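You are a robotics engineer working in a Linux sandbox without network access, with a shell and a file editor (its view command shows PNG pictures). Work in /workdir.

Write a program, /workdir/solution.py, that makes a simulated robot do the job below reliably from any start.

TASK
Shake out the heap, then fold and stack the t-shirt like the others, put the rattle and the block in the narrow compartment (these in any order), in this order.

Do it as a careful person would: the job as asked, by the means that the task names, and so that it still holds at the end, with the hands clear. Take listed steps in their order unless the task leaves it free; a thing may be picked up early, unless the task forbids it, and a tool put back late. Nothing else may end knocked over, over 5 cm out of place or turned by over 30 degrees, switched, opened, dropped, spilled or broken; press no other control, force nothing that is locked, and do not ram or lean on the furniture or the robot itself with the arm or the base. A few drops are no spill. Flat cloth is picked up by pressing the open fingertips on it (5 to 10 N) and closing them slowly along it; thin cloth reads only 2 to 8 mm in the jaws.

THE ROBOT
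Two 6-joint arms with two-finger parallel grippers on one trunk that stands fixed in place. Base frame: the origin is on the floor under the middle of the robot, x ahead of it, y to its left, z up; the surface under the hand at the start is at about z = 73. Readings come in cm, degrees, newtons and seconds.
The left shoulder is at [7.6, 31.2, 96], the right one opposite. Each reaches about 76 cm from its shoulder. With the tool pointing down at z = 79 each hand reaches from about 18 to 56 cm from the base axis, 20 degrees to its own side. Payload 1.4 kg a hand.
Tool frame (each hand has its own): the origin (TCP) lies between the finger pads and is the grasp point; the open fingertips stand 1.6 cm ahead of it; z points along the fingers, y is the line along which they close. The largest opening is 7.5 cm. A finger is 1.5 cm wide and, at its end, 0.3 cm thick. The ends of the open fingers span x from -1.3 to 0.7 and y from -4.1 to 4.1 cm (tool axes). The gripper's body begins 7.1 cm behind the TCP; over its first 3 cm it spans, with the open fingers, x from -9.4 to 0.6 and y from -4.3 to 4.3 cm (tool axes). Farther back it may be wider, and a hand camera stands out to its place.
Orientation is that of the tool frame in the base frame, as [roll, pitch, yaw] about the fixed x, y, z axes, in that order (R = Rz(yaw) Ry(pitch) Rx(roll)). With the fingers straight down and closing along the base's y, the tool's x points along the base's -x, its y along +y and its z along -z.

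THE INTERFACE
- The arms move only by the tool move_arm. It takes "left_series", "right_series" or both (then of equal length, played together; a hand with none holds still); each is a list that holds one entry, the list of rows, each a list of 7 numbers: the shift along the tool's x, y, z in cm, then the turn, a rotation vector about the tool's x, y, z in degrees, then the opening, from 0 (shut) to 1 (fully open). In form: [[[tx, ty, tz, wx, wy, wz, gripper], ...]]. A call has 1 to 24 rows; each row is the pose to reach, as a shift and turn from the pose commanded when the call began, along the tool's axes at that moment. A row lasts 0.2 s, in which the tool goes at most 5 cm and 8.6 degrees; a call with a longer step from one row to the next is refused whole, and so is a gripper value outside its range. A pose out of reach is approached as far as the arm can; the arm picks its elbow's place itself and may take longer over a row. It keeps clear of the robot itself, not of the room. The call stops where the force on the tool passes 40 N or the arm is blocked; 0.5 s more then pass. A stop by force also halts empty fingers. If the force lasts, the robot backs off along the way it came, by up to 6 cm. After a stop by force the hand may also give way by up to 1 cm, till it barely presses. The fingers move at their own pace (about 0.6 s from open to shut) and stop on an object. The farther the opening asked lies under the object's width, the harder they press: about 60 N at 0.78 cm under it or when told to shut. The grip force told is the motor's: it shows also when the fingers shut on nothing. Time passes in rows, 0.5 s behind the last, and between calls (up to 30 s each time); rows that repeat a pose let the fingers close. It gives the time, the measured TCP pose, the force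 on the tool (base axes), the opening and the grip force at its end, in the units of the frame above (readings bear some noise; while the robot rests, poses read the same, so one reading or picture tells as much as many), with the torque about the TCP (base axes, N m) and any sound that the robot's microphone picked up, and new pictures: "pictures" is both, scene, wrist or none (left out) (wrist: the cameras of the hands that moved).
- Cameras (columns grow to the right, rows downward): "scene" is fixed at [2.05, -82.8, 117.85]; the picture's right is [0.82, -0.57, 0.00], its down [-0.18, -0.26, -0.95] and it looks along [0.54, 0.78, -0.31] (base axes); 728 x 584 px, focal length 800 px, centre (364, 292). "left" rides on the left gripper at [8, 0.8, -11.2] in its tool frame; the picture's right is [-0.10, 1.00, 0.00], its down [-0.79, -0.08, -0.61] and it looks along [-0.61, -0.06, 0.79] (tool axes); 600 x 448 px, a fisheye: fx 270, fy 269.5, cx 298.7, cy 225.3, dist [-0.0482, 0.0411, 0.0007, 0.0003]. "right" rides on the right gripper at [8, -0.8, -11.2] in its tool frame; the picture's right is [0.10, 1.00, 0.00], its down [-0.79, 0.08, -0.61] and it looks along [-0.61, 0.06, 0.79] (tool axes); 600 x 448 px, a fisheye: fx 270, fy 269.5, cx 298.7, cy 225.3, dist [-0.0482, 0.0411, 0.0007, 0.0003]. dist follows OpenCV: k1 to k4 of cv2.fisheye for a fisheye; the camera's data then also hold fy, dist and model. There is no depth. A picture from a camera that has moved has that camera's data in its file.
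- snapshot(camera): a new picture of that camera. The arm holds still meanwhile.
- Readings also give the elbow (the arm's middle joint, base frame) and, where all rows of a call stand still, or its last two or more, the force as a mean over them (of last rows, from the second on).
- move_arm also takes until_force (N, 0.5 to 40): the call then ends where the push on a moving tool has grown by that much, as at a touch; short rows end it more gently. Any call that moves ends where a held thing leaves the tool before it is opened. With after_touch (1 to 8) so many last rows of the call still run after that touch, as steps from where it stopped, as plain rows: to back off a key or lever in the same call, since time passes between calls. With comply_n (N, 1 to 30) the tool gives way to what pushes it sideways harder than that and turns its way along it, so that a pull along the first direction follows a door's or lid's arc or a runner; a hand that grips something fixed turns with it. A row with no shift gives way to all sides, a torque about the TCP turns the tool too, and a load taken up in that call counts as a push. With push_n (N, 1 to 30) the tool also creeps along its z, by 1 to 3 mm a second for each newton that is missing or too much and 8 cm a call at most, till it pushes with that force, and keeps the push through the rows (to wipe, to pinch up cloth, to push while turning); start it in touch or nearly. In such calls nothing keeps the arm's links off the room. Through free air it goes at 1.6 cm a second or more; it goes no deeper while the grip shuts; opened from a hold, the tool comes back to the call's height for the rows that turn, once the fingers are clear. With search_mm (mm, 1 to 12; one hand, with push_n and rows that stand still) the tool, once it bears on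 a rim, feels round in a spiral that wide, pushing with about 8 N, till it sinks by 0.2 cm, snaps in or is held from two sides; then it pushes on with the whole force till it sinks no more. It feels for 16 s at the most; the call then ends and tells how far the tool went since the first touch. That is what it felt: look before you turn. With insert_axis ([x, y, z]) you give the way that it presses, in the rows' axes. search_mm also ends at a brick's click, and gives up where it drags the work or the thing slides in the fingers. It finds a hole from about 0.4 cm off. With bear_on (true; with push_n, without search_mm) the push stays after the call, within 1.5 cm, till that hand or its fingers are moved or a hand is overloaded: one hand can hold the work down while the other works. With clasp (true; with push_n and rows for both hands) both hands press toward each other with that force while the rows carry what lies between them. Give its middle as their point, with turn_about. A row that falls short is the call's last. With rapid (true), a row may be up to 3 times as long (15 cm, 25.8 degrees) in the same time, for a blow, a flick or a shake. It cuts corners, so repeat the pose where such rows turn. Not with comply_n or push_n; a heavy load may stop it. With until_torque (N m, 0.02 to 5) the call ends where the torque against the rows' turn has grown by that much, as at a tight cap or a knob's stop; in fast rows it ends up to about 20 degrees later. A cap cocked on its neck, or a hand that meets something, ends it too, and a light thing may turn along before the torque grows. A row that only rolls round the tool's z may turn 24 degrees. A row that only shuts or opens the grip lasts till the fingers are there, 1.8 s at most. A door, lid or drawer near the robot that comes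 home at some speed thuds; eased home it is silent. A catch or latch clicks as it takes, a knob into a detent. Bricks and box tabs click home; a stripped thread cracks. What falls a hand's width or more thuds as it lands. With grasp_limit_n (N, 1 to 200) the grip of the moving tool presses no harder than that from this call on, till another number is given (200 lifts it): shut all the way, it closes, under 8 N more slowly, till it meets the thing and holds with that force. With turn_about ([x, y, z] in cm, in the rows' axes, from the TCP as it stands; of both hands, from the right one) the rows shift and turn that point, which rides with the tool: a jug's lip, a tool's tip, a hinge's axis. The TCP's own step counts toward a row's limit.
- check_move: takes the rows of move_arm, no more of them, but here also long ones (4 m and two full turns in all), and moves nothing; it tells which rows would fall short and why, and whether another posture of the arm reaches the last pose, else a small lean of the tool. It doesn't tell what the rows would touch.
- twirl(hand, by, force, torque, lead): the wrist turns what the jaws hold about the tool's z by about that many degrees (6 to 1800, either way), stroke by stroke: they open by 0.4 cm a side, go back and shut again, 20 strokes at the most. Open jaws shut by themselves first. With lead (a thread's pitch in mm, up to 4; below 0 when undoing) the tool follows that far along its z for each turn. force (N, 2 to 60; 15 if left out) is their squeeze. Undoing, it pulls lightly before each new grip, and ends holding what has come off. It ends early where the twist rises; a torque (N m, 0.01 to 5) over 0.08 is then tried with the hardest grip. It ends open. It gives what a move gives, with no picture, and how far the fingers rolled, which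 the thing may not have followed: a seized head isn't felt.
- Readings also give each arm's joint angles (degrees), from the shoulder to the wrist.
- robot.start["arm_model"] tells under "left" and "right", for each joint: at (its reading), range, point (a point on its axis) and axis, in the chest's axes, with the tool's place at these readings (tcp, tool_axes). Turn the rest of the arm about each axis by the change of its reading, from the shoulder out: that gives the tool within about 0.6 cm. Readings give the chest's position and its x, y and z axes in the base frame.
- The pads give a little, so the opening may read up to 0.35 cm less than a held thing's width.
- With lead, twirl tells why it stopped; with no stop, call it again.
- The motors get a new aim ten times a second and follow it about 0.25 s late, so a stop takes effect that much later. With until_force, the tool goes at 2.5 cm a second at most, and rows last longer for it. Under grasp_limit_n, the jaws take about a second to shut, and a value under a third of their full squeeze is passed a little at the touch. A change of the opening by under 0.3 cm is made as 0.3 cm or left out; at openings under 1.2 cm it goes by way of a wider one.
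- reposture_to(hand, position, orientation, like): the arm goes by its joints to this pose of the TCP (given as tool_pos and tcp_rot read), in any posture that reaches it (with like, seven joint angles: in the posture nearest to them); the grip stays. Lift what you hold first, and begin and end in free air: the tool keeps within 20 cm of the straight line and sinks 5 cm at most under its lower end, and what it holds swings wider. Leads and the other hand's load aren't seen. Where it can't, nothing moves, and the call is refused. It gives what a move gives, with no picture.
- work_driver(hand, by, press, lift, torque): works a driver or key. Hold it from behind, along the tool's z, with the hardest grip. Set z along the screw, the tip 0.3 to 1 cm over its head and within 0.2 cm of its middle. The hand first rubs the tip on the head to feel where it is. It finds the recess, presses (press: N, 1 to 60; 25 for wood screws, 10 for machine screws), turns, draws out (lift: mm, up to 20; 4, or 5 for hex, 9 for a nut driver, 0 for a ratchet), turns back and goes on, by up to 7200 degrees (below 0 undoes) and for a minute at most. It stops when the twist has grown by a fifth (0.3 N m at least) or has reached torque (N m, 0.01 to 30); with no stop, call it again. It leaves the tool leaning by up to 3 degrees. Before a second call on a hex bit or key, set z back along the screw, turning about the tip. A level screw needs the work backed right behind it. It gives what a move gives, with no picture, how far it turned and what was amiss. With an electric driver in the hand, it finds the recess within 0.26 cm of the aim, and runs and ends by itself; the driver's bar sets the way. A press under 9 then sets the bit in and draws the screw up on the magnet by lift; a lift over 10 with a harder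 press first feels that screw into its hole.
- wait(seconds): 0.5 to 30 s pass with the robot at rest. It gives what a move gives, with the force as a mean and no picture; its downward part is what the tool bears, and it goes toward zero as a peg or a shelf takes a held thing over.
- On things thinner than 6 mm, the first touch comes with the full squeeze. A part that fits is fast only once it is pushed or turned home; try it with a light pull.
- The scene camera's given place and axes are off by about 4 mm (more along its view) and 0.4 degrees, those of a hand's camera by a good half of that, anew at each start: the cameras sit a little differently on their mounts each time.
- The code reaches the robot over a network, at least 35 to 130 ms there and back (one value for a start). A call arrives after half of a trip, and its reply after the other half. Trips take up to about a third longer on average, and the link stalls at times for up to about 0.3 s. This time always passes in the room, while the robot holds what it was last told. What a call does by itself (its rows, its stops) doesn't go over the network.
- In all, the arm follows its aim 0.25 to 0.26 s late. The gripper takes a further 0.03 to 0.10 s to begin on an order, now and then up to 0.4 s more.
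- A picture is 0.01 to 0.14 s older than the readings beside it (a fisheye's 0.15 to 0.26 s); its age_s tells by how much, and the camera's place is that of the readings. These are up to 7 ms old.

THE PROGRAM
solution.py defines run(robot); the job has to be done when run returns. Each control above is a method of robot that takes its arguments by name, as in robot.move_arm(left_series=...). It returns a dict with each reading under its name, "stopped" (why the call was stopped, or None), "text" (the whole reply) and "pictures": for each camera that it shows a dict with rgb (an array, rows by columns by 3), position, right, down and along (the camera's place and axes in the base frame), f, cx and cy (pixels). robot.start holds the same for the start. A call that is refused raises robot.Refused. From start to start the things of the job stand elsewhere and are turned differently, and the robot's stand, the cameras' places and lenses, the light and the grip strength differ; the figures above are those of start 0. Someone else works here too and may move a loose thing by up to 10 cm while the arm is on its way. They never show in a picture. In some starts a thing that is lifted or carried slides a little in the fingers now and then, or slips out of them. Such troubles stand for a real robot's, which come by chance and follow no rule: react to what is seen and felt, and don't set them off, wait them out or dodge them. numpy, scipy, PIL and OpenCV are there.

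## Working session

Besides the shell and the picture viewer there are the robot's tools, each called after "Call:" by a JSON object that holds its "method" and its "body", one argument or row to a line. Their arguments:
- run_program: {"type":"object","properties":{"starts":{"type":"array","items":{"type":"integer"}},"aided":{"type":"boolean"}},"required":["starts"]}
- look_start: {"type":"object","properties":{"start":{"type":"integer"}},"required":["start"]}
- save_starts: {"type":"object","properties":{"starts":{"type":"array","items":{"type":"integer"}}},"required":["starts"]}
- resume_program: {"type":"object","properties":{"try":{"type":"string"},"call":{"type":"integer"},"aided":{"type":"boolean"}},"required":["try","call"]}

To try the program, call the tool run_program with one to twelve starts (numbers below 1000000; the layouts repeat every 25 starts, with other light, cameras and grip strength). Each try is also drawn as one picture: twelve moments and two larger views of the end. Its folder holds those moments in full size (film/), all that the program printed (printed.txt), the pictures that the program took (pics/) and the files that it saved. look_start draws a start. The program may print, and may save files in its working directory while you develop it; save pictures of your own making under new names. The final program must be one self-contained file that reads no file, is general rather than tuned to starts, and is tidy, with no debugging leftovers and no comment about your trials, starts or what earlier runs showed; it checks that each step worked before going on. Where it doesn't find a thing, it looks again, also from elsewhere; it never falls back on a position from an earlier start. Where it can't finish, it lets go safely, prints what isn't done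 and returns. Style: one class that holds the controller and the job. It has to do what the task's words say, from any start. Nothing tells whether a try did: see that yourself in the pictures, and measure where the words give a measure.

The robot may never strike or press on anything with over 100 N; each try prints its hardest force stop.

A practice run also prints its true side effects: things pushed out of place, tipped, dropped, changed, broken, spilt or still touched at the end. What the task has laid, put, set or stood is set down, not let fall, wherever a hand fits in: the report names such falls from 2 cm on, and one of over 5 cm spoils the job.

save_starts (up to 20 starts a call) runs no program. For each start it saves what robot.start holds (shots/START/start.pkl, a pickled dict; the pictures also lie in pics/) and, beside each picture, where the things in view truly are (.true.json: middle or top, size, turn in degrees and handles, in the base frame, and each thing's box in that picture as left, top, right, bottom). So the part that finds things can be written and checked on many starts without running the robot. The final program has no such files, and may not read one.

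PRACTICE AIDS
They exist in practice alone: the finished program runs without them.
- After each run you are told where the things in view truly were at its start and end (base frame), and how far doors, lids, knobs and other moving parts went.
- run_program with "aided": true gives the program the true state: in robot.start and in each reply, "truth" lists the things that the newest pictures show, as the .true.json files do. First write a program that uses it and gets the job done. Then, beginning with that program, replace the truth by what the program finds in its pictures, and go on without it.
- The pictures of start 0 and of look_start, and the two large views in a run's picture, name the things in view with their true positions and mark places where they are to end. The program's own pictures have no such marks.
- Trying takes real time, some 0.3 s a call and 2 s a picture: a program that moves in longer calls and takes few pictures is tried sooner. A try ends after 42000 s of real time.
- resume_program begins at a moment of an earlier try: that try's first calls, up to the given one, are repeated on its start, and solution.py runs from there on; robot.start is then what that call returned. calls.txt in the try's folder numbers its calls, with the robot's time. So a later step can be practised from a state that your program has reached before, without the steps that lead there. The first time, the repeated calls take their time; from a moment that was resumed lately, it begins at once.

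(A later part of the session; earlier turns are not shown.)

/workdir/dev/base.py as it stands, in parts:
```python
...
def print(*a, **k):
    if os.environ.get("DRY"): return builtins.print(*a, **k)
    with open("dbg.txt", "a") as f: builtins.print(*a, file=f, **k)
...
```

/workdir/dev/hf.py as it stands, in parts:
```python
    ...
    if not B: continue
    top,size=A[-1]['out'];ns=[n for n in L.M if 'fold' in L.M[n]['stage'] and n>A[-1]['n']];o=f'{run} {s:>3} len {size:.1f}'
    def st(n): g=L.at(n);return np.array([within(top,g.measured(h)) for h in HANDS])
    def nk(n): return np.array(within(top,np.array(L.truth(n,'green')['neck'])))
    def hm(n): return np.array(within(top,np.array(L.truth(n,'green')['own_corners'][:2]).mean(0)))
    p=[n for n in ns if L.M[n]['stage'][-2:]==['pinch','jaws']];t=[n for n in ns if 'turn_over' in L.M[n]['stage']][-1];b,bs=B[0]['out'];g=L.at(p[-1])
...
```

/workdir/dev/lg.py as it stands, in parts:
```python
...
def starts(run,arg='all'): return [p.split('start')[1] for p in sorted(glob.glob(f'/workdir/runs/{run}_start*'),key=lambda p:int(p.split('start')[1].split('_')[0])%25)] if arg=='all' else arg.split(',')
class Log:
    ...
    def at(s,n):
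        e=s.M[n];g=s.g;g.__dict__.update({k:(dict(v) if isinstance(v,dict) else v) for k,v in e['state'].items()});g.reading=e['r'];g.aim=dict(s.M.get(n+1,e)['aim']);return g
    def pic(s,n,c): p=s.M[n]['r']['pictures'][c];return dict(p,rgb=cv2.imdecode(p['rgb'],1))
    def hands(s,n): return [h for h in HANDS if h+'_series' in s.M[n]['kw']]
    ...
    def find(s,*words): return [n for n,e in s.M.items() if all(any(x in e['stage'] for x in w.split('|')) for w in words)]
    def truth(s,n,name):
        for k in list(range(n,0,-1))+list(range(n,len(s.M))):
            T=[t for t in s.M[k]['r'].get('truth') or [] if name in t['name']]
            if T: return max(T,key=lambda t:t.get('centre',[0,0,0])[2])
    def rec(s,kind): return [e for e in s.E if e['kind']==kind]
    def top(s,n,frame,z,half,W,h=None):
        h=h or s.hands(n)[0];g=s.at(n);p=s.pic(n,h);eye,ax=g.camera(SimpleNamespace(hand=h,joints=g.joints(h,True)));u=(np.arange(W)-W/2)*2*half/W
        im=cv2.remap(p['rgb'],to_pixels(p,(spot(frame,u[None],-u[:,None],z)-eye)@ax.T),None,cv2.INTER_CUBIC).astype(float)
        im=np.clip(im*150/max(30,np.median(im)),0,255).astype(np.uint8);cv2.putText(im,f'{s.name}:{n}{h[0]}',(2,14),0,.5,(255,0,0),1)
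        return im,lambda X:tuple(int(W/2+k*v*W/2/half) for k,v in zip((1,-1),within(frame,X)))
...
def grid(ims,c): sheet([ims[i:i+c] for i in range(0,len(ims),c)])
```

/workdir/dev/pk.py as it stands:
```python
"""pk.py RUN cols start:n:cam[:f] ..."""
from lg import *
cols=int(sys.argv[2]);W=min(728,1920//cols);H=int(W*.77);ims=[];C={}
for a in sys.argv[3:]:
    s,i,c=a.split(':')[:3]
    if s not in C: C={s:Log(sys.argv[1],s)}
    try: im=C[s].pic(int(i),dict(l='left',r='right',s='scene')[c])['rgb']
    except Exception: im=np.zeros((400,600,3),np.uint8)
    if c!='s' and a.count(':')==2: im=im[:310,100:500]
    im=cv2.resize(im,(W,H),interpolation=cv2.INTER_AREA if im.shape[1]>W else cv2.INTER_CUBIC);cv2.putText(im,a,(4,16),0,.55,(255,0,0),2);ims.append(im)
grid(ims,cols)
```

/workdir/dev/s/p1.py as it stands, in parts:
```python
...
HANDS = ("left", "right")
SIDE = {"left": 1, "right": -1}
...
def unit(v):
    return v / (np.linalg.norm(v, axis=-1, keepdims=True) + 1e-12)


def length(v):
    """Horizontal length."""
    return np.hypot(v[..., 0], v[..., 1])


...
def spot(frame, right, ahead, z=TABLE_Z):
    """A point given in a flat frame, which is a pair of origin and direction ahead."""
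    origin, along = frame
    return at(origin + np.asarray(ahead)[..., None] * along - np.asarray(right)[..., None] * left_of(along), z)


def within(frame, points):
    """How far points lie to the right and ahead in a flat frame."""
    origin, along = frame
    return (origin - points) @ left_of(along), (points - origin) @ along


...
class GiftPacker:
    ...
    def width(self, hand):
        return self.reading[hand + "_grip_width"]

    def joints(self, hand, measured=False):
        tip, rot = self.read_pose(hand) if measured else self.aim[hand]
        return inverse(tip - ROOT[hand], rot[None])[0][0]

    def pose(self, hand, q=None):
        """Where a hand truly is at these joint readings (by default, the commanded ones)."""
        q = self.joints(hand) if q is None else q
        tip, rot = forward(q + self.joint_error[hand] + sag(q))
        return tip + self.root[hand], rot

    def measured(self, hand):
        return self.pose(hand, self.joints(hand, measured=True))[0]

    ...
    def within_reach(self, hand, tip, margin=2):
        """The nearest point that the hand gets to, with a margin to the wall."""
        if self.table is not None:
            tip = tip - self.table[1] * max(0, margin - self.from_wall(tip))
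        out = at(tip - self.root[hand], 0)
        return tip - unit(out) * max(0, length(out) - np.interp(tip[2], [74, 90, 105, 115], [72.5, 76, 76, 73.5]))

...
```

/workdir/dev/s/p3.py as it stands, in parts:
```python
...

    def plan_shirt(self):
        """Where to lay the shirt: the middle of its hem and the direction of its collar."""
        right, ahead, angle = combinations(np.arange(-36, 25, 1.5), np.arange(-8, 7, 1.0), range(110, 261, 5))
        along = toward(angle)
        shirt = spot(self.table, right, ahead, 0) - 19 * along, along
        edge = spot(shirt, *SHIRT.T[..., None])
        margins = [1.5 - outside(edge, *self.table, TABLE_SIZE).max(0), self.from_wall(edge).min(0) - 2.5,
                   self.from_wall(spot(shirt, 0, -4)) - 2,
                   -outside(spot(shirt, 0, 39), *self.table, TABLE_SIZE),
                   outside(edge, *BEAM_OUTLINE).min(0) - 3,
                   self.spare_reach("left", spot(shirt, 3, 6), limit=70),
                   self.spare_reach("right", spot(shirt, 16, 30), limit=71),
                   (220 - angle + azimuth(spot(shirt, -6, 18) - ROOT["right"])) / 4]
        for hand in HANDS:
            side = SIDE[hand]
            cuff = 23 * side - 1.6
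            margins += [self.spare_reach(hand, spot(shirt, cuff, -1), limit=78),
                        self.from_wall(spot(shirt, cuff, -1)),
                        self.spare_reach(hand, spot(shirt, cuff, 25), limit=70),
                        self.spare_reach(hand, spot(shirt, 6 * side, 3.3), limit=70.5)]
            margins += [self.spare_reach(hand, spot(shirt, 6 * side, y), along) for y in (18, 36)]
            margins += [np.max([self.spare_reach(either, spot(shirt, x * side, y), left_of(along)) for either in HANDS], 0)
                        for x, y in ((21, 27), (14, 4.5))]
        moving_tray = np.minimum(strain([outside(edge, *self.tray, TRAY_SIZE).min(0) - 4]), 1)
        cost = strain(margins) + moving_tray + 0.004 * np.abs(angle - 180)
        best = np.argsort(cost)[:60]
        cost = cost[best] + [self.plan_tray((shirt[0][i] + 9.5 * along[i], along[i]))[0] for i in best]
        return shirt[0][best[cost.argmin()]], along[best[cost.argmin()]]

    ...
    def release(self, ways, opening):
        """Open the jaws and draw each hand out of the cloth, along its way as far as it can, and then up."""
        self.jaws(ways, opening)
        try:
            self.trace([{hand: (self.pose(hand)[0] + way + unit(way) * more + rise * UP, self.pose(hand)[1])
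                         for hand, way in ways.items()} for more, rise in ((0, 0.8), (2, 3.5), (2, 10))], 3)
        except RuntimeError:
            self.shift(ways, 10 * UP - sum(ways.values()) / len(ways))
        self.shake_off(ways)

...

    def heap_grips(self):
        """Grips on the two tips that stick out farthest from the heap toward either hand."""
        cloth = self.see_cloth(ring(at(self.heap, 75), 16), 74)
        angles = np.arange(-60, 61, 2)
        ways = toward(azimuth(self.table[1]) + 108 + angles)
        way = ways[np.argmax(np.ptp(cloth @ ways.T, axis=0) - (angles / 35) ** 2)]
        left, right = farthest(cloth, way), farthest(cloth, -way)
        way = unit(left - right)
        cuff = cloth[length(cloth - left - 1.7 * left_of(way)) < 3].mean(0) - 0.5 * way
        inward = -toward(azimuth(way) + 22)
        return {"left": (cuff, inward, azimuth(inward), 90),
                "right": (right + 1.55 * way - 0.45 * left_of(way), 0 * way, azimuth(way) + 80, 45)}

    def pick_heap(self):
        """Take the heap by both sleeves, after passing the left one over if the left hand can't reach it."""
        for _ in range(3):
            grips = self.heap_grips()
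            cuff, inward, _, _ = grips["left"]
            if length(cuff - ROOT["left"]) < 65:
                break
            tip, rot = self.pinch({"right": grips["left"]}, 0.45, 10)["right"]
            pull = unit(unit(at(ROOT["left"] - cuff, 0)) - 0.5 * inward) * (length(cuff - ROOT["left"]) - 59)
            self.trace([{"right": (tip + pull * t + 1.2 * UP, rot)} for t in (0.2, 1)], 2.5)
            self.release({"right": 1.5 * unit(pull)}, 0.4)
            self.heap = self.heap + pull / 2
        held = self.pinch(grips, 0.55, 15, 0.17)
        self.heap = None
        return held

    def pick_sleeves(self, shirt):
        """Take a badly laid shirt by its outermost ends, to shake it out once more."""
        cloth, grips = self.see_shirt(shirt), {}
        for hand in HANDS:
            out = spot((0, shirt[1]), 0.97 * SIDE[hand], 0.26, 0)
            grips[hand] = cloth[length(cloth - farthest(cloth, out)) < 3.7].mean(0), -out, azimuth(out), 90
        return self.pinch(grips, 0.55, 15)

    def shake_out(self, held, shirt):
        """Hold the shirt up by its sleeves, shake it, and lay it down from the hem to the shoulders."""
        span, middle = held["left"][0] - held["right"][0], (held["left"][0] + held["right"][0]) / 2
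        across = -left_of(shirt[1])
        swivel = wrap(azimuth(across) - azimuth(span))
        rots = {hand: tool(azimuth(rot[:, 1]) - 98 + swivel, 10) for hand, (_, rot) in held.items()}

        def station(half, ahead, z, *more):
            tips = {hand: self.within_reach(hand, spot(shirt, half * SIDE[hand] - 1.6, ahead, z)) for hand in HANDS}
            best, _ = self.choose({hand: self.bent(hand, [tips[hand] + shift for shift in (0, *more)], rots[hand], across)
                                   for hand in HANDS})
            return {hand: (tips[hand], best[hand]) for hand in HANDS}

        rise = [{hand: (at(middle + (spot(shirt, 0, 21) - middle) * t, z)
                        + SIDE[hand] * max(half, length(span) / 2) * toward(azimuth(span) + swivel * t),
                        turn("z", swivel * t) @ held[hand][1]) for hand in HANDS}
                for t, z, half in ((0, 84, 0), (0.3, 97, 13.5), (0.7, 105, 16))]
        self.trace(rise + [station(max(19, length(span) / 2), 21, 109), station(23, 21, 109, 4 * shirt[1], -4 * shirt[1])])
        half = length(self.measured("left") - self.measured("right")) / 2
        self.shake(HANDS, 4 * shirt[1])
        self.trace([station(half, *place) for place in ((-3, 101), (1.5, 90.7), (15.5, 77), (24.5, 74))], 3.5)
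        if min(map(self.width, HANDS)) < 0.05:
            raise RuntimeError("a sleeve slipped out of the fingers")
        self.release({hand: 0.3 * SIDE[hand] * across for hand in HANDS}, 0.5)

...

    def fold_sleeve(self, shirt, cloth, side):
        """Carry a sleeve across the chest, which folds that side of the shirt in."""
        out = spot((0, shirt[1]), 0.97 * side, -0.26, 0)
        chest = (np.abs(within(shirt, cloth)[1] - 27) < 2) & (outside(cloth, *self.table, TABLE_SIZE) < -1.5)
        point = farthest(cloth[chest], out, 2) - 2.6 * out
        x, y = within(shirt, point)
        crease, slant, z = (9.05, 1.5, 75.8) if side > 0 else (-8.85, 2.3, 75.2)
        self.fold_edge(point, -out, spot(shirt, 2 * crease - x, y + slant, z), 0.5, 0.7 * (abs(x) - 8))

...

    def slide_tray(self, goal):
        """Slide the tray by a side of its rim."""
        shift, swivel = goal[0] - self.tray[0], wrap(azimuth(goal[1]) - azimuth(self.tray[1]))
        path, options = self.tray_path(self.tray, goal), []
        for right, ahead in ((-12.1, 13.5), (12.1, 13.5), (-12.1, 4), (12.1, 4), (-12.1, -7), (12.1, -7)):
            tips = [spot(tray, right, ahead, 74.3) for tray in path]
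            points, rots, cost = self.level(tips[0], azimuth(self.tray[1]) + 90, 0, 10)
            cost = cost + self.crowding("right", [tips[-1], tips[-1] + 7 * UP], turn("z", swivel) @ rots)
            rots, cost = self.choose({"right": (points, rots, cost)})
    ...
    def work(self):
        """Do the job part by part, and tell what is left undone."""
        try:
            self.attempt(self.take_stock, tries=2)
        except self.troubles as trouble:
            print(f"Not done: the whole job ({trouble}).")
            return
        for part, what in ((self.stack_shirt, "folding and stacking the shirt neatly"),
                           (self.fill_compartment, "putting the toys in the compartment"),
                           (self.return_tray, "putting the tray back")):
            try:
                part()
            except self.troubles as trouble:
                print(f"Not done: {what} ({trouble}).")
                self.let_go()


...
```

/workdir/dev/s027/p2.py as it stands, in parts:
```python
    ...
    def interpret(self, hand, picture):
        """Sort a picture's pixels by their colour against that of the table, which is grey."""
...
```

View /tmp/v.png

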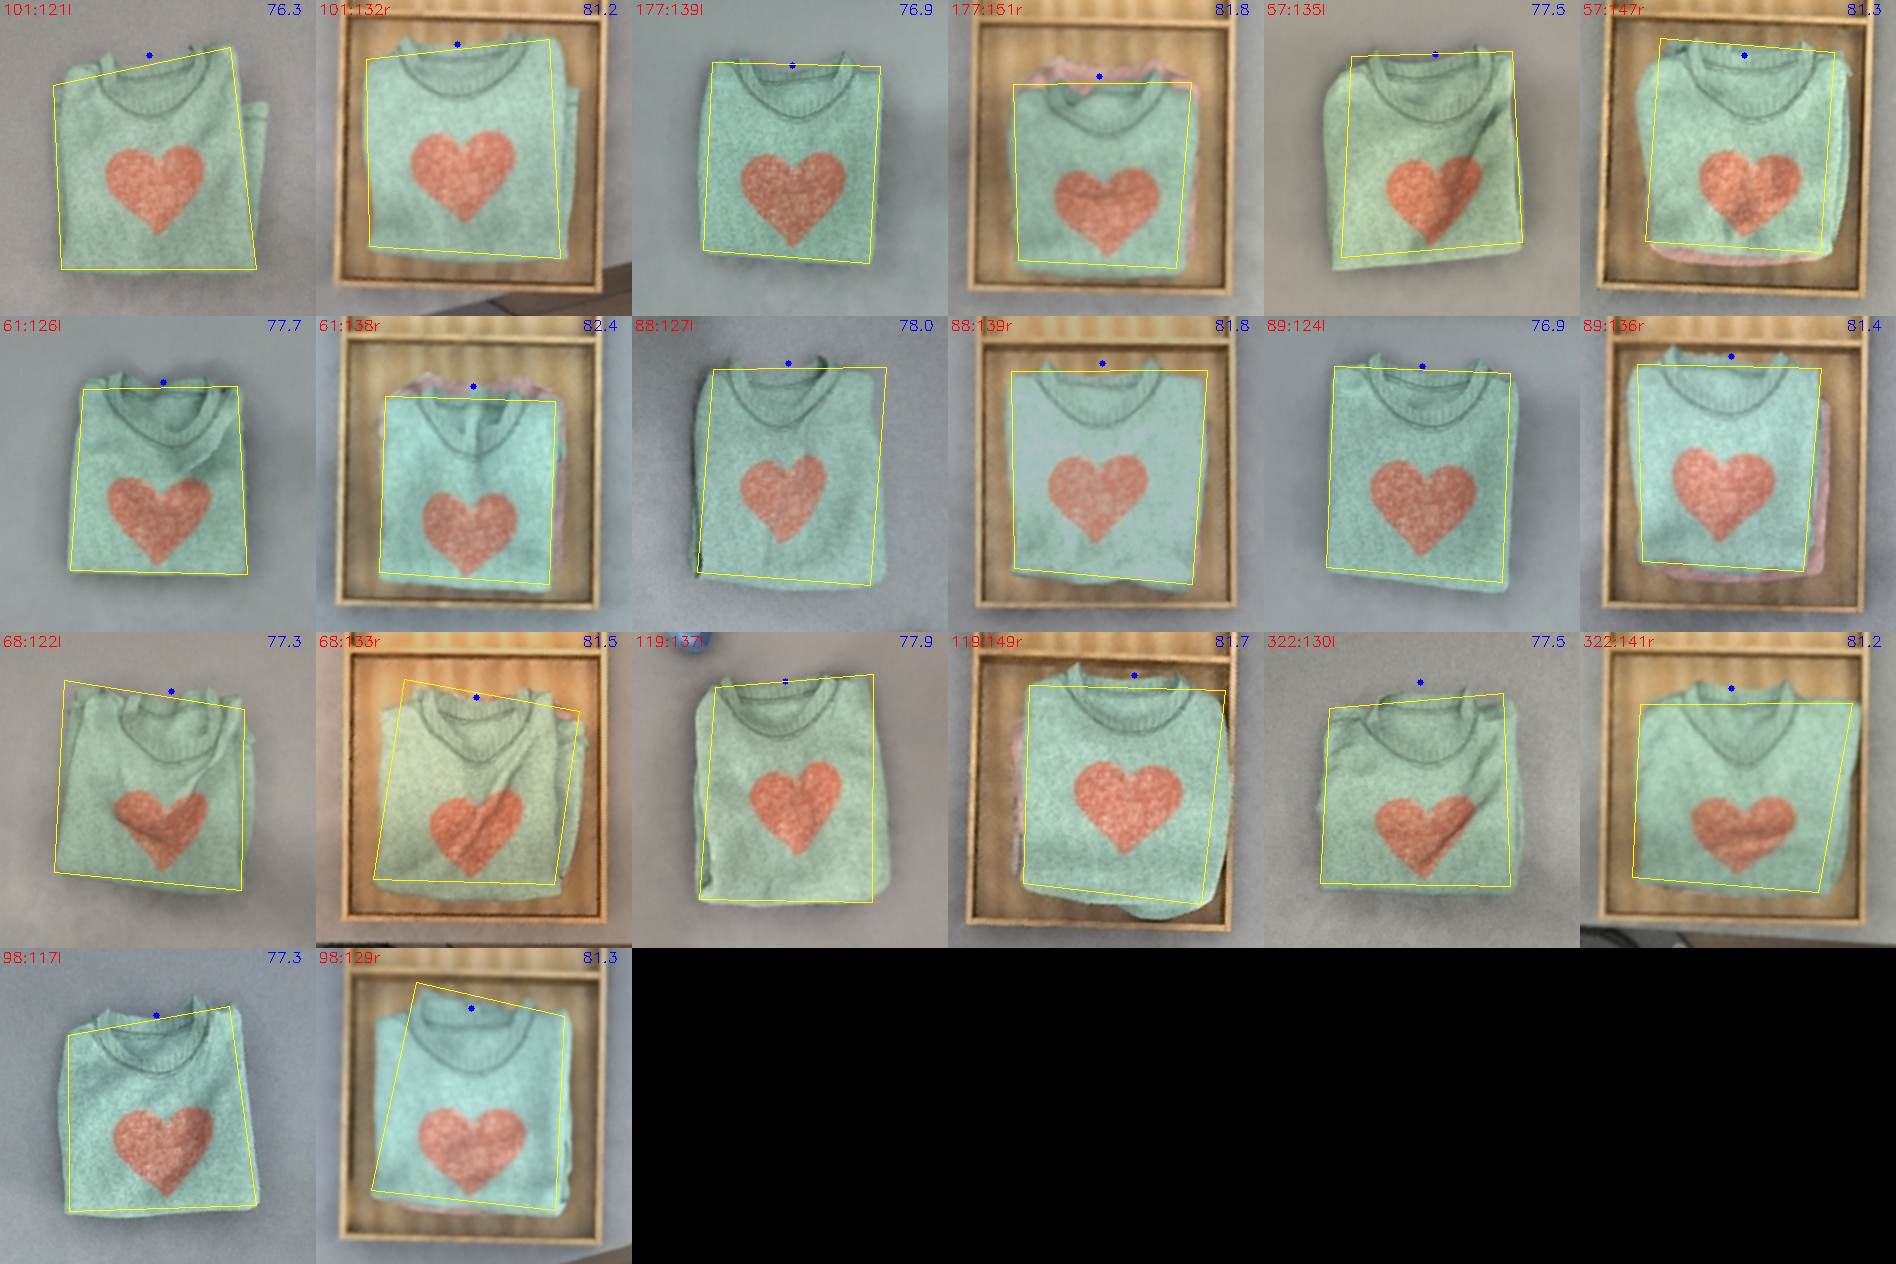

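```bash
cd /workdir/dev; cat > t20.py <<'E'
"""t20.py RUNS: hem height while hanging against a tucked hem"""
from lg import *
R=[]
for run in sys.argv[1].split(','):
  for s in starts(run):
    L=Log(run,s);A=L.rec('align');ns=L.find('shake_out','shake');ns=[n for n in ns if 'shake_off' not in L.M[n]['stage']]
    if not A or len(ns)!=1: continue
    n=ns[0];sh=L.rec('plan_shirt')[0]['out'];T=L.truth(n,'green');H=np.array(T['own_corners'][:2]);g=L.at(n);span=length(g.measured('left')-g.measured('right'))
    T2=L.truth(A[0]['n'],'green');y=within(A[0]['out'],np.array(T2['own_corners'][:2]))[1]
    far=[within(sh,g.within_reach(h,spot(sh,span/2*SIDE[h]-1.6,-3,101)))[1] for h in HANDS]
    R.append((H[:,2].mean(),f"{run}:{s:>3} hem z {H[:,2]} y {within(sh,H)[1]} span {span:.1f} far {np.array(far)} tuck {y} hem at {within(sh,A[0]['out'][0])[1]:+.1f}"))
R.sort();print('\n'.join(r for _,r in R))
E
python3 t20.py 025,026,027
```

```text
027: 61 hem z [82.3 81.4] y [21.2 19.3] span 45.1 far [-3. -3.] tuck [1.4 3.1] hem at +2.4
026: 37 hem z [81.9 82.5] y [20.5 20. ] span 44.8 far [-3. -3.] tuck [ 2.1 -0.5] hem at +0.8
026: 53 hem z [81.3 83.2] y [19.7 20.8] span 44.4 far [-3. -3.] tuck [ 2.  -0.8] hem at +0.0
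025: 65 hem z [82.2 82.6] y [20.1 17.8] span 45.1 far [-3.  -1.9] tuck [1.2 2.8] hem at +0.3
027:177 hem z [82.5 82.4] y [22.4 17.7] span 45.4 far [-3. -3.] tuck [1.8 3.1] hem at +3.0
026: 65 hem z [82.5 82.8] y [18.8 17.6] span 44.0 far [-3.  -2.4] tuck [4.5 0.3] hem at -1.4
025:152 hem z [82.8 83. ] y [19.6 18.5] span 44.8 far [-3. -3.] tuck [ 0.8 -0.6] hem at +0.8
027:322 hem z [82.6 83.5] y [19.7 18.9] span 44.8 far [-3. -3.] tuck [ 2.4 -2.1] hem at +2.1
025: 46 hem z [82.8 83.4] y [20.7 19.5] span 44.7 far [-3. -3.] tuck [ 0.2 -0.6] hem at +1.0
026: 50 hem z [82.9 83.3] y [19.4 20.1] span 45.3 far [-3. -3.] tuck [-0.4  1.3] hem at +0.8
026: 58 hem z [84.3 82.6] y [19.7 18.4] span 41.7 far [-3.  -2.5] tuck [-0.4  0.8] hem at +0.5
027: 98 hem z [83.1 83.8] y [20.3 18.7] span 44.4 far [-3. -3.] tuck [ 0.5 -0.7] hem at +1.6
026: 42 hem z [83.7 83.2] y [18.7 24.9] span 44.3 far [-3. -3.] tuck [-0.5 -0.4] hem at +1.7
026: 41 hem z [82.9 84.1] y [17.8 20.2] span 44.7 far [-3. -3.] tuck [ 1.6 -0.4] hem at +0.1
027: 68 hem z [83.1 83.9] y [22.2 19.6] span 44.8 far [-3. -3.] tuck [ 0.  -0.5] hem at +2.6
027: 57 hem z [83.5 83.7] y [20.  18.5] span 44.9 far [-3. -3.] tuck [-0.1 -0.8] hem at +1.0
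025: 42 hem z [83.7 83.7] y [19.7 17.9] span 44.3 far [-3. -3.] tuck [-0.8 -1.2] hem at +2.1
026: 81 hem z [84.6 83.1] y [22.1 17.8] span 44.6 far [-3.  -2.7] tuck [0.1 0.3] hem at +0.7
025:106 hem z [85.1 82.7] y [23.4 22. ] span 43.1 far [-3. -3.] tuck [ 0.1 -0.1] hem at +0.6
026: 46 hem z [83.2 84.7] y [20.7 19.7] span 45.0 far [-3. -3.] tuck [ 0.3 -0.3] hem at +1.2
025: 63 hem z [84.8 83.2] y [23.3 19.9] span 44.2 far [-3.  -1.3] tuck [0.2 0.3] hem at +0.5
027: 89 hem z [84.6 83.4] y [20.6 17.6] span 45.2 far [-3. -3.] tuck [-0.  -0.4] hem at -0.6
027:119 hem z [85.1 83.3] y [20.8 19.4] span 43.6 far [-3.  -2.2] tuck [0.3 0.5] hem at +0.3
025: 50 hem z [83.7 84.7] y [18.6 22.2] span 44.9 far [-3. -3.] tuck [-0.6 -0.5] hem at +2.0
025: 95 hem z [85.  83.5] y [23.2 19.2] span 43.3 far [-3.  -2.3] tuck [-0.2  0. ] hem at +1.2
025:109 hem z [84.3 84.3] y [23.1 17.1] span 43.4 far [-3. -3.] tuck [0.6 0.7] hem at +0.3
026: 55 hem z [83.2 85.4] y [18.9 20.3] span 44.4 far [-3. -3.] tuck [-0.4 -0.7] hem at +1.3
027: 88 hem z [85.1 83.6] y [23.5 20.7] span 43.8 far [-3.  -1.6] tuck [-0.2  0.1] hem at +1.5
027:101 hem z [83.5 85.3] y [18.7 21.5] span 43.2 far [-3. -3.] tuck [-0.6 -0.6] hem at +2.9
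026: 54 hem z [85.  84.6] y [19.2 17.6] span 44.7 far [-3.  -1.2] tuck [-0.5  1.5] hem at +0.6
025: 94 hem z [86. 84.] y [22.3 20.7] span 41.3 far [-3.  -2.4] tuck [-0.1  0.3] hem at +1.5
026: 95 hem z [85.3 85.6] y [21.8 16.2] span 43.1 far [-3.  -2.3] tuck [-0.8 -1.1] hem at +2.1
027: 85 hem z [86.2 85.2] y [21.  18.6] span 43.9 far [-3.  -1.8] tuck [-0.3 -0. ] hem at +1.6
027: 99 hem z [ 81.7 107.2] y [17.2 21.6] span 33.2 far [-3. -3.] tuck [-0.4 25.7] hem at +1.5
```

```bash
cd /workdir/dev; python3 - <<'E'
from lg import *
L=Log('027','99');ims=[]
for n in sorted(L.M):
    st=L.M[n]['stage']
    if st[0] in('pick_heap','shake_out','let_go','pick_sleeves') and n<70:
        g=L.at(n);print(n,st[-2:],' '.join(f"{h[0]}{g.measured(h)} w{g.width(h)} F{L.M[n]['r'][h+'_force'][2]}" for h in L.hands(n)),(L.M[n]['r']['stopped'] or '')[:60])
for e in L.rec('heap_grips'):
    n=e['n'];g=L.at(n);c=(e['out']['left'][0]+e['out']['right'][0])/2
    im,px=L.top(n,(c,g.table[1]),74,20,460)
    nxt=min([k['n'] for k in L.rec('heap_grips') if k['n']>n]+[n+12])
    for k in L.find('lower'):
        if n<k<nxt:
            g=L.at(k)
            for h in L.hands(k): p,R=g.pose(h,g.joints(h,True));y=R[:,1]*g.width(h)/2;cv2.line(im,px(p-y),px(p+y),(255,0,0) if h=='right' else (0,0,255),1)
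    ims.append(im)
grid(ims,4)
E
```

```text
26 ['reach', 'travel'] l[ 43.4  14.1 106. ] w0.0 F-1.7 r[ 25.9 -39.3 103. ] w0.0 F-1.1 
27 ['view_of', 'look'] l[ 43.4  14.2 106. ] w0.0 F-0.8 
28 ['reach', 'travel'] l[31.8 23.7 80.9] w4.1 F0.5 r[40.7  3.5 80.6] w4.14 F-0.3 
29 ['pinch', 'lower'] l[31.8 23.6 73.4] w4.07 F22.6 r[40.8  3.6 73.1] w4.14 F10.3 
30 ['pinch', 'lower'] l[31.8 23.7 73.6] w4.1 F5.6 
31 ['pinch', 'jaws'] l[32.3 23.5 73.6] w0.18 F3.6 r[39.7  3.3 73.1] w0.0 F7.1 
32 ['pick_heap', 'pinch'] r[40.6  3.7 77.6] w4.14 F-1.7 
33 ['pinch', 'lower'] r[40.8  3.8 73.2] w4.14 F6.6 
34 ['pinch', 'jaws'] r[39.8  3.5 73.1] w0.04 F7.1 
35 ['pick_heap', 'pinch'] r[40.5  3.8 77.2] w4.07 F-0.3 
36 ['pinch', 'lower'] r[40.8  3.9 73.2] w4.1 F10.4 
37 ['pinch', 'jaws'] r[39.7  3.6 73.1] w0.04 F8.2 
38 ['let_go'] l[32.3 23.4 73.6] w0.18 F5.5 
39 ['let_go', 'jaws'] l[32.1 23.6 73.5] w2.66 F7.8 
40 ['let_go', 'shift'] l[31.2 23.7 81.9] w2.7 F-1.0 
41 ['let_go', 'shift'] r[39.7  2.9 81.4] w0.04 F-1.8 
42 ['let_go', 'shift'] l[31.2 23.7 88.7] w2.7 F-1.2 r[39.5  2.6 88.5] w0.04 F-1.0 
43 ['reach', 'travel'] l[ 43.7  13.9 105.9] w0.0 F-1.3 r[ 26.  -39.  103.1] w0.0 F-1.5 
44 ['view_of', 'look'] l[ 43.7  13.9 105.9] w0.0 F-0.5 
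45 ['reach', 'travel'] l[ 38.1  18.6 113.7] w0.0 F2.0 
46 ['view_of', 'look'] l[ 38.1  18.7 113.7] w0.0 F0.3 
47 ['reach', 'travel'] l[ 26.   39.1 103. ] w0.0 F0.8 r[ 23.9  -2.  117.6] w0.0 F-2.5 
48 ['view_of', 'look'] r[ 23.9  -2.  117.6] w0.0 F-1.0 
49 ['reach', 'travel'] l[37.4 50.6 85.4] w4.1 F0.3 r[19.8 -1.  83.3] w4.1 F-1.1 stopped in row 12 (right hand): the arm was blocked (arm nea
50 ['let_go', 'shift'] l[37.4 50.6 85.4] w4.1 F-0.3 
51 ['let_go', 'shift'] r[19.8 -1.  83.3] w4.1 F0.0 
52 ['let_go', 'shift'] l[37.3 50.4 92.2] w4.1 F-1.6 r[19.7 -0.8 90.6] w4.1 F0.5 
53 ['reach', 'travel'] l[ 43.7  14.2 105.8] w0.0 F1.6 r[ 25.7 -39.1 102.9] w4.1 F1.4 
54 ['view_of', 'look'] l[ 43.7  14.2 105.8] w0.0 F-0.8 
55 ['reach', 'travel'] l[ 32.1   3.3 112.8] w0.0 F1.4 
56 ['view_of', 'look'] l[ 32.2   3.3 112.8] w0.0 F-0.3 
57 ['reach', 'travel'] l[ 25.   11.9 118.4] w0.0 F1.5 
58 ['view_of', 'look'] l[ 25.   11.9 118.4] w0.0 F0.3 
59 ['reach', 'travel'] l[26.   8.9 80.7] w4.1 F0.9 r[20.9 -5.8 80.9] w4.1 F-0.6 
60 ['pinch', 'lower'] l[25.6  8.6 73.4] w4.1 F7.9 r[20.4 -6.  73.6] w4.1 F6.0 
61 ['pinch', 'jaws'] l[25.8  8.2 73.4] w0.18 F5.4 r[20.1 -5.9 73.6] w0.22 F4.8 
62 ['shake_out'] l[ 40.   27.8 109.8] w0.18 F2.4 r[ 39.7  -5.5 108.7] w0.22 F1.0 
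63 ['shake_out', 'shake'] l[ 40.3  27.4 110.1] w0.18 F2.2 r[ 39.8  -5.8 108.8] w0.22 F2.0 
64 ['shake_out'] l[37.3 25.6 74.3] w0.18 F0.4 r[36.8 -3.9 74.6] w0.18 F-0.4 
65 ['release', 'jaws'] l[36.9 26.6 74.2] w3.78 F-1.2 r[36.5 -5.3 74.3] w3.78 F-0.1 
66 ['shake_out', 'release'] l[36.  29.1 83.9] w3.78 F-1.2 r[36.  -8.4 84. ] w3.78 F-0.7 
67 ['shake_off', 'jaws'] l[36.1 29.3 83.9] w0.0 F-0.8 r[36.1 -8.5 84.2] w0.0 F-0.3 
```

View /tmp/v.png

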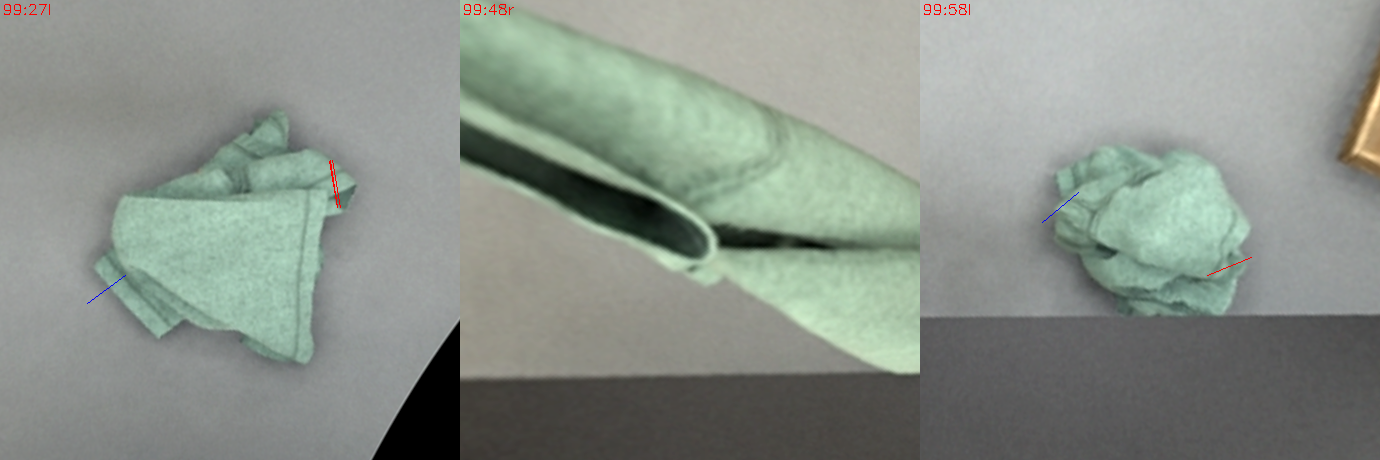

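```bash
cd /workdir/dev; cat > t21.py <<'E'
from lg import *
for run in sys.argv[1].split(','):
  for s in starts(run):
    L=Log(run,s);ns=[n for n in L.find('pick_heap','jaws') if L.M[n]['stage'][-2]=='pinch'][:4];rim=L.find('slide_tray','jaws')[:1]
    sl=[n for n in L.find('fold_sleeve','jaws') if L.M[n]['stage'][-2]=='pinch'];e=L.find('shake_out','shake')[:1]
    print(run,f'{s:>3}',' '.join('/'.join(f"{h[0]}{L.at(n).width(h)}" for h in L.hands(n)) for n in ns),'> hang',*[(L.at(n).width('left'),L.at(n).width('right')) for n in e],'rim',*[L.at(n).width('right') for n in rim],'G',*[(L.M[n]['r']['left_grip_force'],L.M[n]['r']['right_grip_force']) for n in ns[-1:]],'sleeves',*[f"{L.hands(n)[0][0]}{L.at(n).width(L.hands(n)[0])}" for n in sl])
E
python3 t21.py 025,026,027; python3 pk.py 027 4 99:29:r 99:31:r 99:33:r 99:34:r 99:36:r 99:37:r $(python3 -c "
from lg import *
L=Log('027','98');n=L.find('pick_heap','lower')[0];m=L.find('pick_heap','jaws')[0];print(f'98:{n}:r 98:{m}:r')")
```

```text
025  50 l0.2/r0.24 > hang (0.2, 0.24) rim G (59.1, 12.5) sleeves l0.2 l0.28
025 152 l0.18/r0.39 > hang (0.18, 0.21) rim 0.57 G (51.4, 7.1) sleeves r0.26 l0.26
025  55 l0.2/r0.25 > hang (0.2, 0.23) rim G (51.3, 51.7) sleeves
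025 106 r0.16 l0.16/r0.4 l0.24 > hang (0.24, 0.36) rim 0.56 G (49.8, 18.5) sleeves r0.2 r0.24
025 134 l0.0/r0.36 l0.24 > hang (0.24, 0.36) rim 0.56 G (51.6, 51.9) sleeves r0.2 r0.24
025 109 l0.12/r0.24 l0.18 > hang (0.18, 0.24) rim 0.57 G (50.7, 51.3) sleeves r0.18 r0.33
025  63 l0.18/r0.36 > hang (0.18, 0.32) rim 0.58 G (56.6, 13.8) sleeves r0.22 r0.29
025  65 l0.2/r0.33 > hang (0.2, 0.29) rim 0.57 G (47.5, 9.1) sleeves r0.22 r0.46
025  42 l0.2/r0.36 > hang (0.2, 0.35) rim 0.59 G (50.4, 9.4) sleeves r0.29 l0.18
025  94 r0.2 l0.2/r0.42 > hang (0.2, 0.36) rim 0.59 G (48.6, 51.1) sleeves r0.22 r0.25
025  95 r0.18 l0.21/r0.44 > hang (0.21, 0.41) rim 0.6 G (50.1, 8.8) sleeves r0.18 r0.35
025  46 l0.17/r0.34 > hang (0.17, 0.22) rim 0.56 G (55.3, 7.0) sleeves r0.22 l0.2
026  50 l0.16/r0.24 l0.16 > hang (0.16, 0.24) rim 0.56 G (53.2, 8.3) sleeves l0.2 l0.24
026  53 l0.18/r0.24 > hang (0.18, 0.24) rim 0.57 G (59.9, 60.6) sleeves r0.27 l0.24
026  54 l0.17/r0.36 > hang (0.17, 0.32) rim 0.59 G (59.1, 23.2) sleeves r0.23 r0.29
026  55 l0.15/r0.38 l0.25 > hang (0.25, 0.33) rim 0.57 G (49.6, 10.7) sleeves r0.23 l0.28
026  81 l0.19/r0.31 > hang (0.19, 0.29) rim 0.58 G (50.2, 7.2) sleeves r0.24 r0.26
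026  58 r0.19 l0.23/r0.42 > hang (0.23, 0.4) rim 0.59 G (52.5, 52.1) sleeves r0.25 r0.29
026  37 l0.14/r0.32 l0.18 > hang (0.18, 0.29) rim 0.58 G (45.7, 7.5) sleeves r0.25 l0.29
026  65 l0.2/r0.44 > hang (0.2, 0.4) rim 0.57 G (47.2, 14.7) sleeves r0.22 r0.46
026  41 l0.18/r0.27 > hang (0.18, 0.27) rim 0.57 G (55.2, 54.6) sleeves r0.24 l0.18
026  42 l0.2/r0.36 > hang (0.18, 0.36) rim 0.59 G (50.0, 8.6) sleeves r0.22 l0.3
026  95 r0.18 l0.23/r0.32 > hang (0.23, 0.32) rim 0.62 G (51.5, 19.8) sleeves r0.18 r0.25
026  46 l0.17/r0.34 > hang (0.17, 0.22) rim 0.56 G (55.6, 7.1) sleeves r0.22 l0.28
027 101 l0.16/r0.36 l0.28 > hang (0.28, 0.32) rim 0.58 G (57.3, 24.5) sleeves l0.2 l0.28
027 177 l0.21/r0.19 > hang (0.19, 0.19) rim 0.57 G (50.8, 17.3) sleeves r0.29 l0.21
027  57 l0.19/r0.32 > hang (0.17, 0.31) rim 0.58 G (58.9, 10.1) sleeves r0.31 l0.27
027  85 r0.2 l0.19/r0.48 > hang (0.19, 0.41) rim G (53.2, 11.4) sleeves r0.2 r0.34
027  61 l0.2/r0.16 r0.16 > hang (0.2, 0.16) rim G (52.2, 49.0) sleeves r0.27 l0.27
027  88 l0.1/r0.35 l0.24 > hang (0.21, 0.35) rim 0.56 G (59.0, 10.0) sleeves r0.21 r0.28
027  89 l0.2/r0.25 > hang (0.18, 0.23) rim 0.58 G (50.9, 16.1) sleeves r0.28 l0.3
027  68 l0.23/r0.3 > hang (0.23, 0.3) rim 0.57 G (53.7, 14.4) sleeves r0.28 l0.2
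027 119 r0.19 l0.2/r0.54 > hang (0.19, 0.42) rim 0.58 G (48.2, 12.4) sleeves r0.31 r0.24
027 322 l0.18/r0.13 r0.21 > hang (0.18, 0.2) rim 0.57 G (51.9, 51.9) sleeves r0.39 l0.25
027  98 l0.23/r0.15 r0.15 > hang (0.23, 0.15) rim 0.57 G (51.6, 55.5) sleeves l0.23 l0.23
027  99 l0.18/r0.0 r0.04 r0.04 l0.18/r0.22 > hang (0.18, 0.22) rim 0.58 G (55.7, 58.0) sleeves
```

View /tmp/v.png

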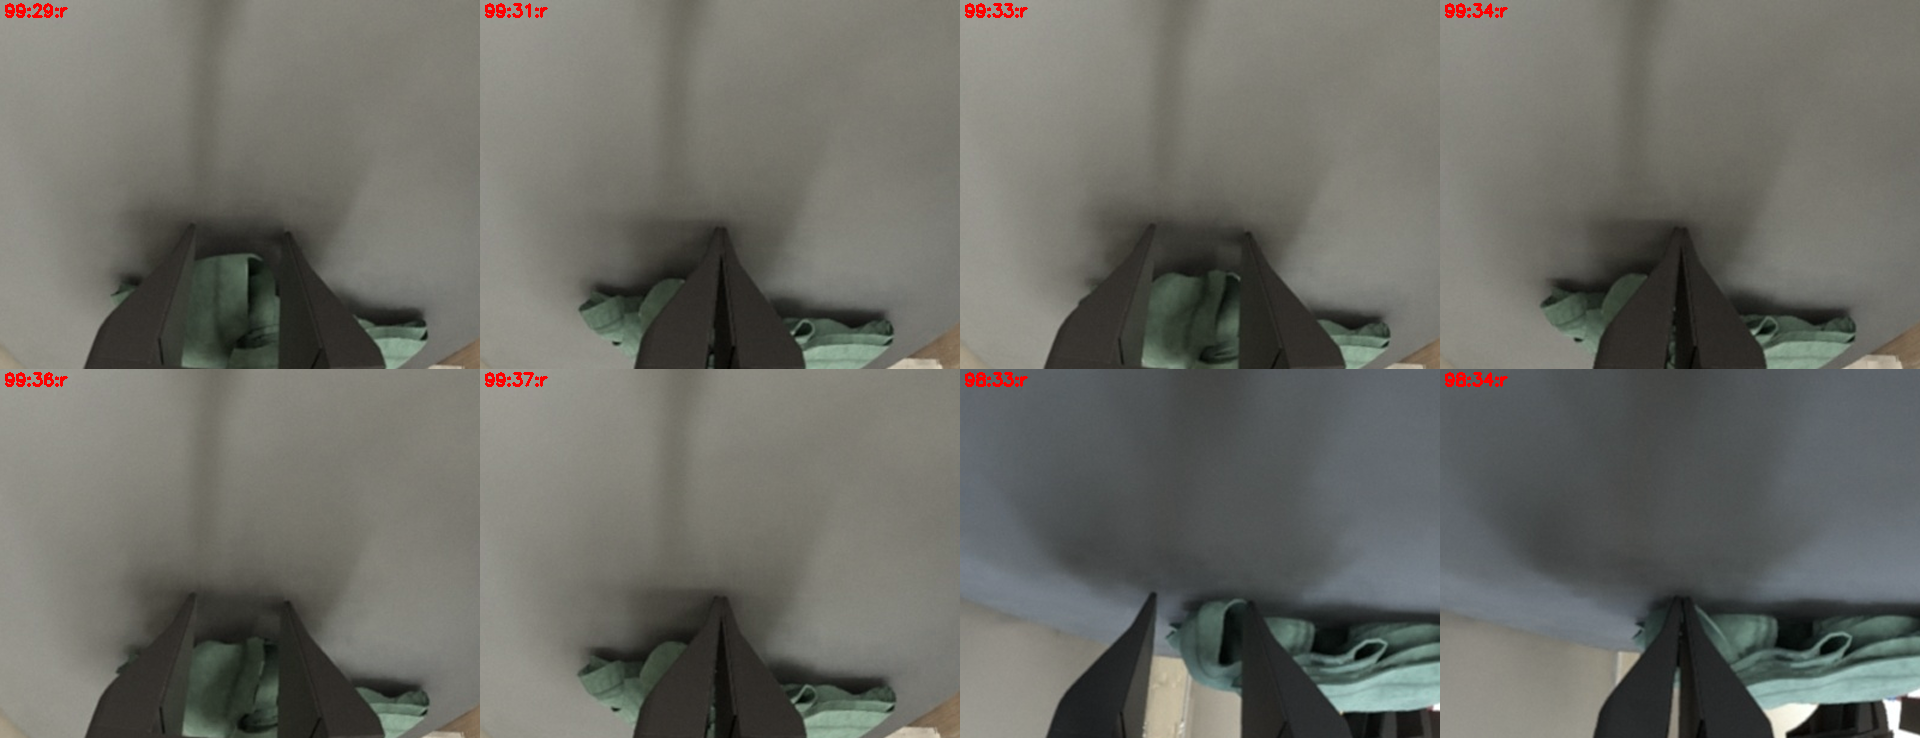

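```bash
cd /workdir/dev; cat > t22.py <<'E'
"""heap grips from the two cameras' calibration views against those used"""
from lg import *
def grips(L,n,m):
    h=L.hands(n)[0];g=L.at(n);j=g.joints(h,True);pic=L.pic(n,h);g.__dict__.update(L.M[m]['state']);v=g.interpret(h,pic)
    g.view_of=lambda *a:v;g.heap=np.array([40,0,75.]);return g.heap_grips()
for run in sys.argv[1].split(','):
  for s in starts(run):
    L=Log(run,s);e=L.rec('heap_grips')[0];m=e['n'];u=lambda a:[n for n in a if n+1 not in a];ns=u(L.find('look','take_stock','view_of'))[1:]
    T=np.array(L.truth(m,'green')['own_corners']);way=unit(at(T[3]-T[2],0));o=f'{run} {s:>3}'
    for n in ns+[m]:
        G=grips(L,n,m);o+=f" | {L.hands(n)[0][0]} R{np.array(within((T[2],way),G['right'][0]))} L{np.array(within((T[3],-way),G['left'][0]))}"
    k=[n for n in L.find('pick_heap','jaws') if L.M[n]['stage'][-2]=='pinch' and len(L.hands(n))==2][0];g=L.at(k)
    print(o,g.width('left'),g.width('right'),'q6 %.0f'%g.joints('right')[5],'xdot %.1f'%(g.pose('right')[1][:,0]@way))
E
timeout 560 python3 t22.py 026,027
```

```text
026  50 | r R[0.5 0.2] L[1.8 1.1] | l R[0.4 0.4] L[1.8 0.8] | r R[0.5 0.5] L[1.6 1.1] 0.16 0.24 q6 68 xdot -1.0
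026  53 | r R[0.4 0.8] L[1.4 1.2] | l R[0.2 0.3] L[1.9 0.8] | r R[0.  0.3] L[1.8 1. ] 0.18 0.24 q6 74 xdot -1.0
026  54 | r R[0.  0.3] L[1.9 1.1] | l R[ 0.8 -0.1] L[1.9 0.6] | r R[0.1 0.3] L[1.7 1. ] 0.17 0.36 q6 -85 xdot 1.0
026  55 | r R[-0.2  0.3] L[2. 1.] | l R[-0.  -0.1] L[2.2 1. ] | r R[-0.3  0.7] L[2.2 0.8] 0.15 0.38 q6 -87 xdot 0.9
026  81 | r R[-0.3  0.6] L[2.4 1. ] | l R[ 1.5 -0.5] L[2.1 1.3] | r R[-0.   0.3] L[2.2 1.3] 0.19 0.31 q6 74 xdot -1.0
026  58 | r R[0.  0.2] L[1.7 0.8] | l R[ 0.3 -1.1] L[2.  1.1] | r R[-0.2  0.7] L[1.6 0.7] 0.23 0.42 q6 -66 xdot 1.0
026  37 | r R[0.2 0.3] L[1.9 0.9] | l R[-0.  -0.7] L[2.2 1.5] | r R[0.1 0.6] L[1.9 0.7] 0.14 0.32 q6 83 xdot -1.0
026  65 | r R[0.1 0.5] L[1.6 0.8] | l R[ 0.6 -0.8] L[1.9 1.1] | r R[0.2 0.5] L[1.7 0.8] 0.2 0.44 q6 -73 xdot 1.0Traceback (most recent call last):
  File "/workdir/dev/t22.py", line 11, in <module>
    G=grips(L,n,m);o+=f" | {L.hands(n)[0][0]} R{np.array(within((T[2],way),G['right'][0]))} L{np.array(within((T[3],-way),G['left'][0]))}"
  File "/workdir/dev/t22.py", line 5, in grips
    g.view_of=lambda *a:v;g.heap=np.array([40,0,75.]);return g.heap_grips()
                                                             ~~~~~~~~~~~~^^
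  File "sol", line 1007, in heap_grips
  File "sol", line 823, in see_cloth
RuntimeError: the shirt is not in view
```

```bash
cd /workdir/dev; python3 - <<'E'
t=open('t22.py').read().replace("        G=grips(L,n,m);o+=","        try: G=grips(L,n,m)\n        except RuntimeError: o+=' | none';continue\n        o+=");open('t22.py','w').write(t)
E
timeout 560 python3 t22.py 027
```

```text
027 101 | r R[-0.1  1. ] L[2.2 0.4] | l R[0.1 0.3] L[1.9 1. ] | r R[-0.2  0.8] L[2.2 0.4] 0.16 0.36 q6 -56 xdot 0.7
027 177 | r R[-0.2  0.4] L[2.3 1.1] | l R[ 0.4 -0.2] L[1.9 1.2] | r R[-0.2  0.4] L[2.2 1.2] 0.21 0.19 q6 75 xdot -1.0
027  57 | r R[-0.   0.3] L[1.9 0.7] | l R[0.1 0.4] L[2.  0.6] | r R[0.1 0.3] L[1.9 0.7] 0.19 0.32 q6 77 xdot -1.0
027  85 | r R[0.1 0.2] L[1.8 1.3] | l R[0.8 0.3] L[2.3 0.7] | r R[0.  0.2] L[2.  1.3] 0.19 0.48 q6 -89 xdot 1.0
027  61 | r R[0.4 0.7] L[1.6 0.9] | l R[0.1 0.3] L[1.8 1.1] | l R[0.2 0.3] L[1.6 1. ] 0.2 0.16 q6 71 xdot -0.8
027  88 | r R[-0.4  0.6] L[2.1 1. ] | l R[ 0.6 -0.1] L[1.9 0.8] | r R[-0.3  0.6] L[2.2 0.8] 0.1 0.35 q6 -83 xdot 1.0
027  89 | r R[-0.3  0.2] L[2.5 1.3] | l R[0.1 0.5] L[1.7 0.7] | r R[-0.3  0.2] L[2.4 1.4] 0.2 0.25 q6 93 xdot -1.0
027  68 | r R[0.2 0.5] L[2.1 1. ] | l R[-0.4 -0. ] L[2.3 1.5] | l R[-0.6  0.3] L[2.2 1.3] 0.23 0.3 q6 53 xdot -1.0
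027 119 | r R[-0.   0.4] L[2.1 0.9] | l R[ 1.  -0.8] L[2.1 1.1] | r R[-0.   0.6] L[2.2 0.8] 0.2 0.54 q6 -84 xdot 1.0
027 322 | r R[0.  0.3] L[2.1 1.3] | l R[0.6 0.2] L[1.8 1. ] | r R[0.1 0.5] L[2.1 1. ] 0.18 0.13 q6 78 xdot -1.0
027  98 | r R[0.3 0.8] L[1.9 0.5] | l R[-0.2  0.2] L[1.9 0.9] | l R[-0.1  0.3] L[2. 1.] 0.23 0.15 q6 44 xdot -0.4
027  99 | r R[0.4 0.2] L[1.8 1.4] | l R[ 0.  -0.3] L[2.1 1.2] | l R[-0.  -0.2] L[2.1 1.2] 0.18 0.0 q6 53 xdot -1.0
```

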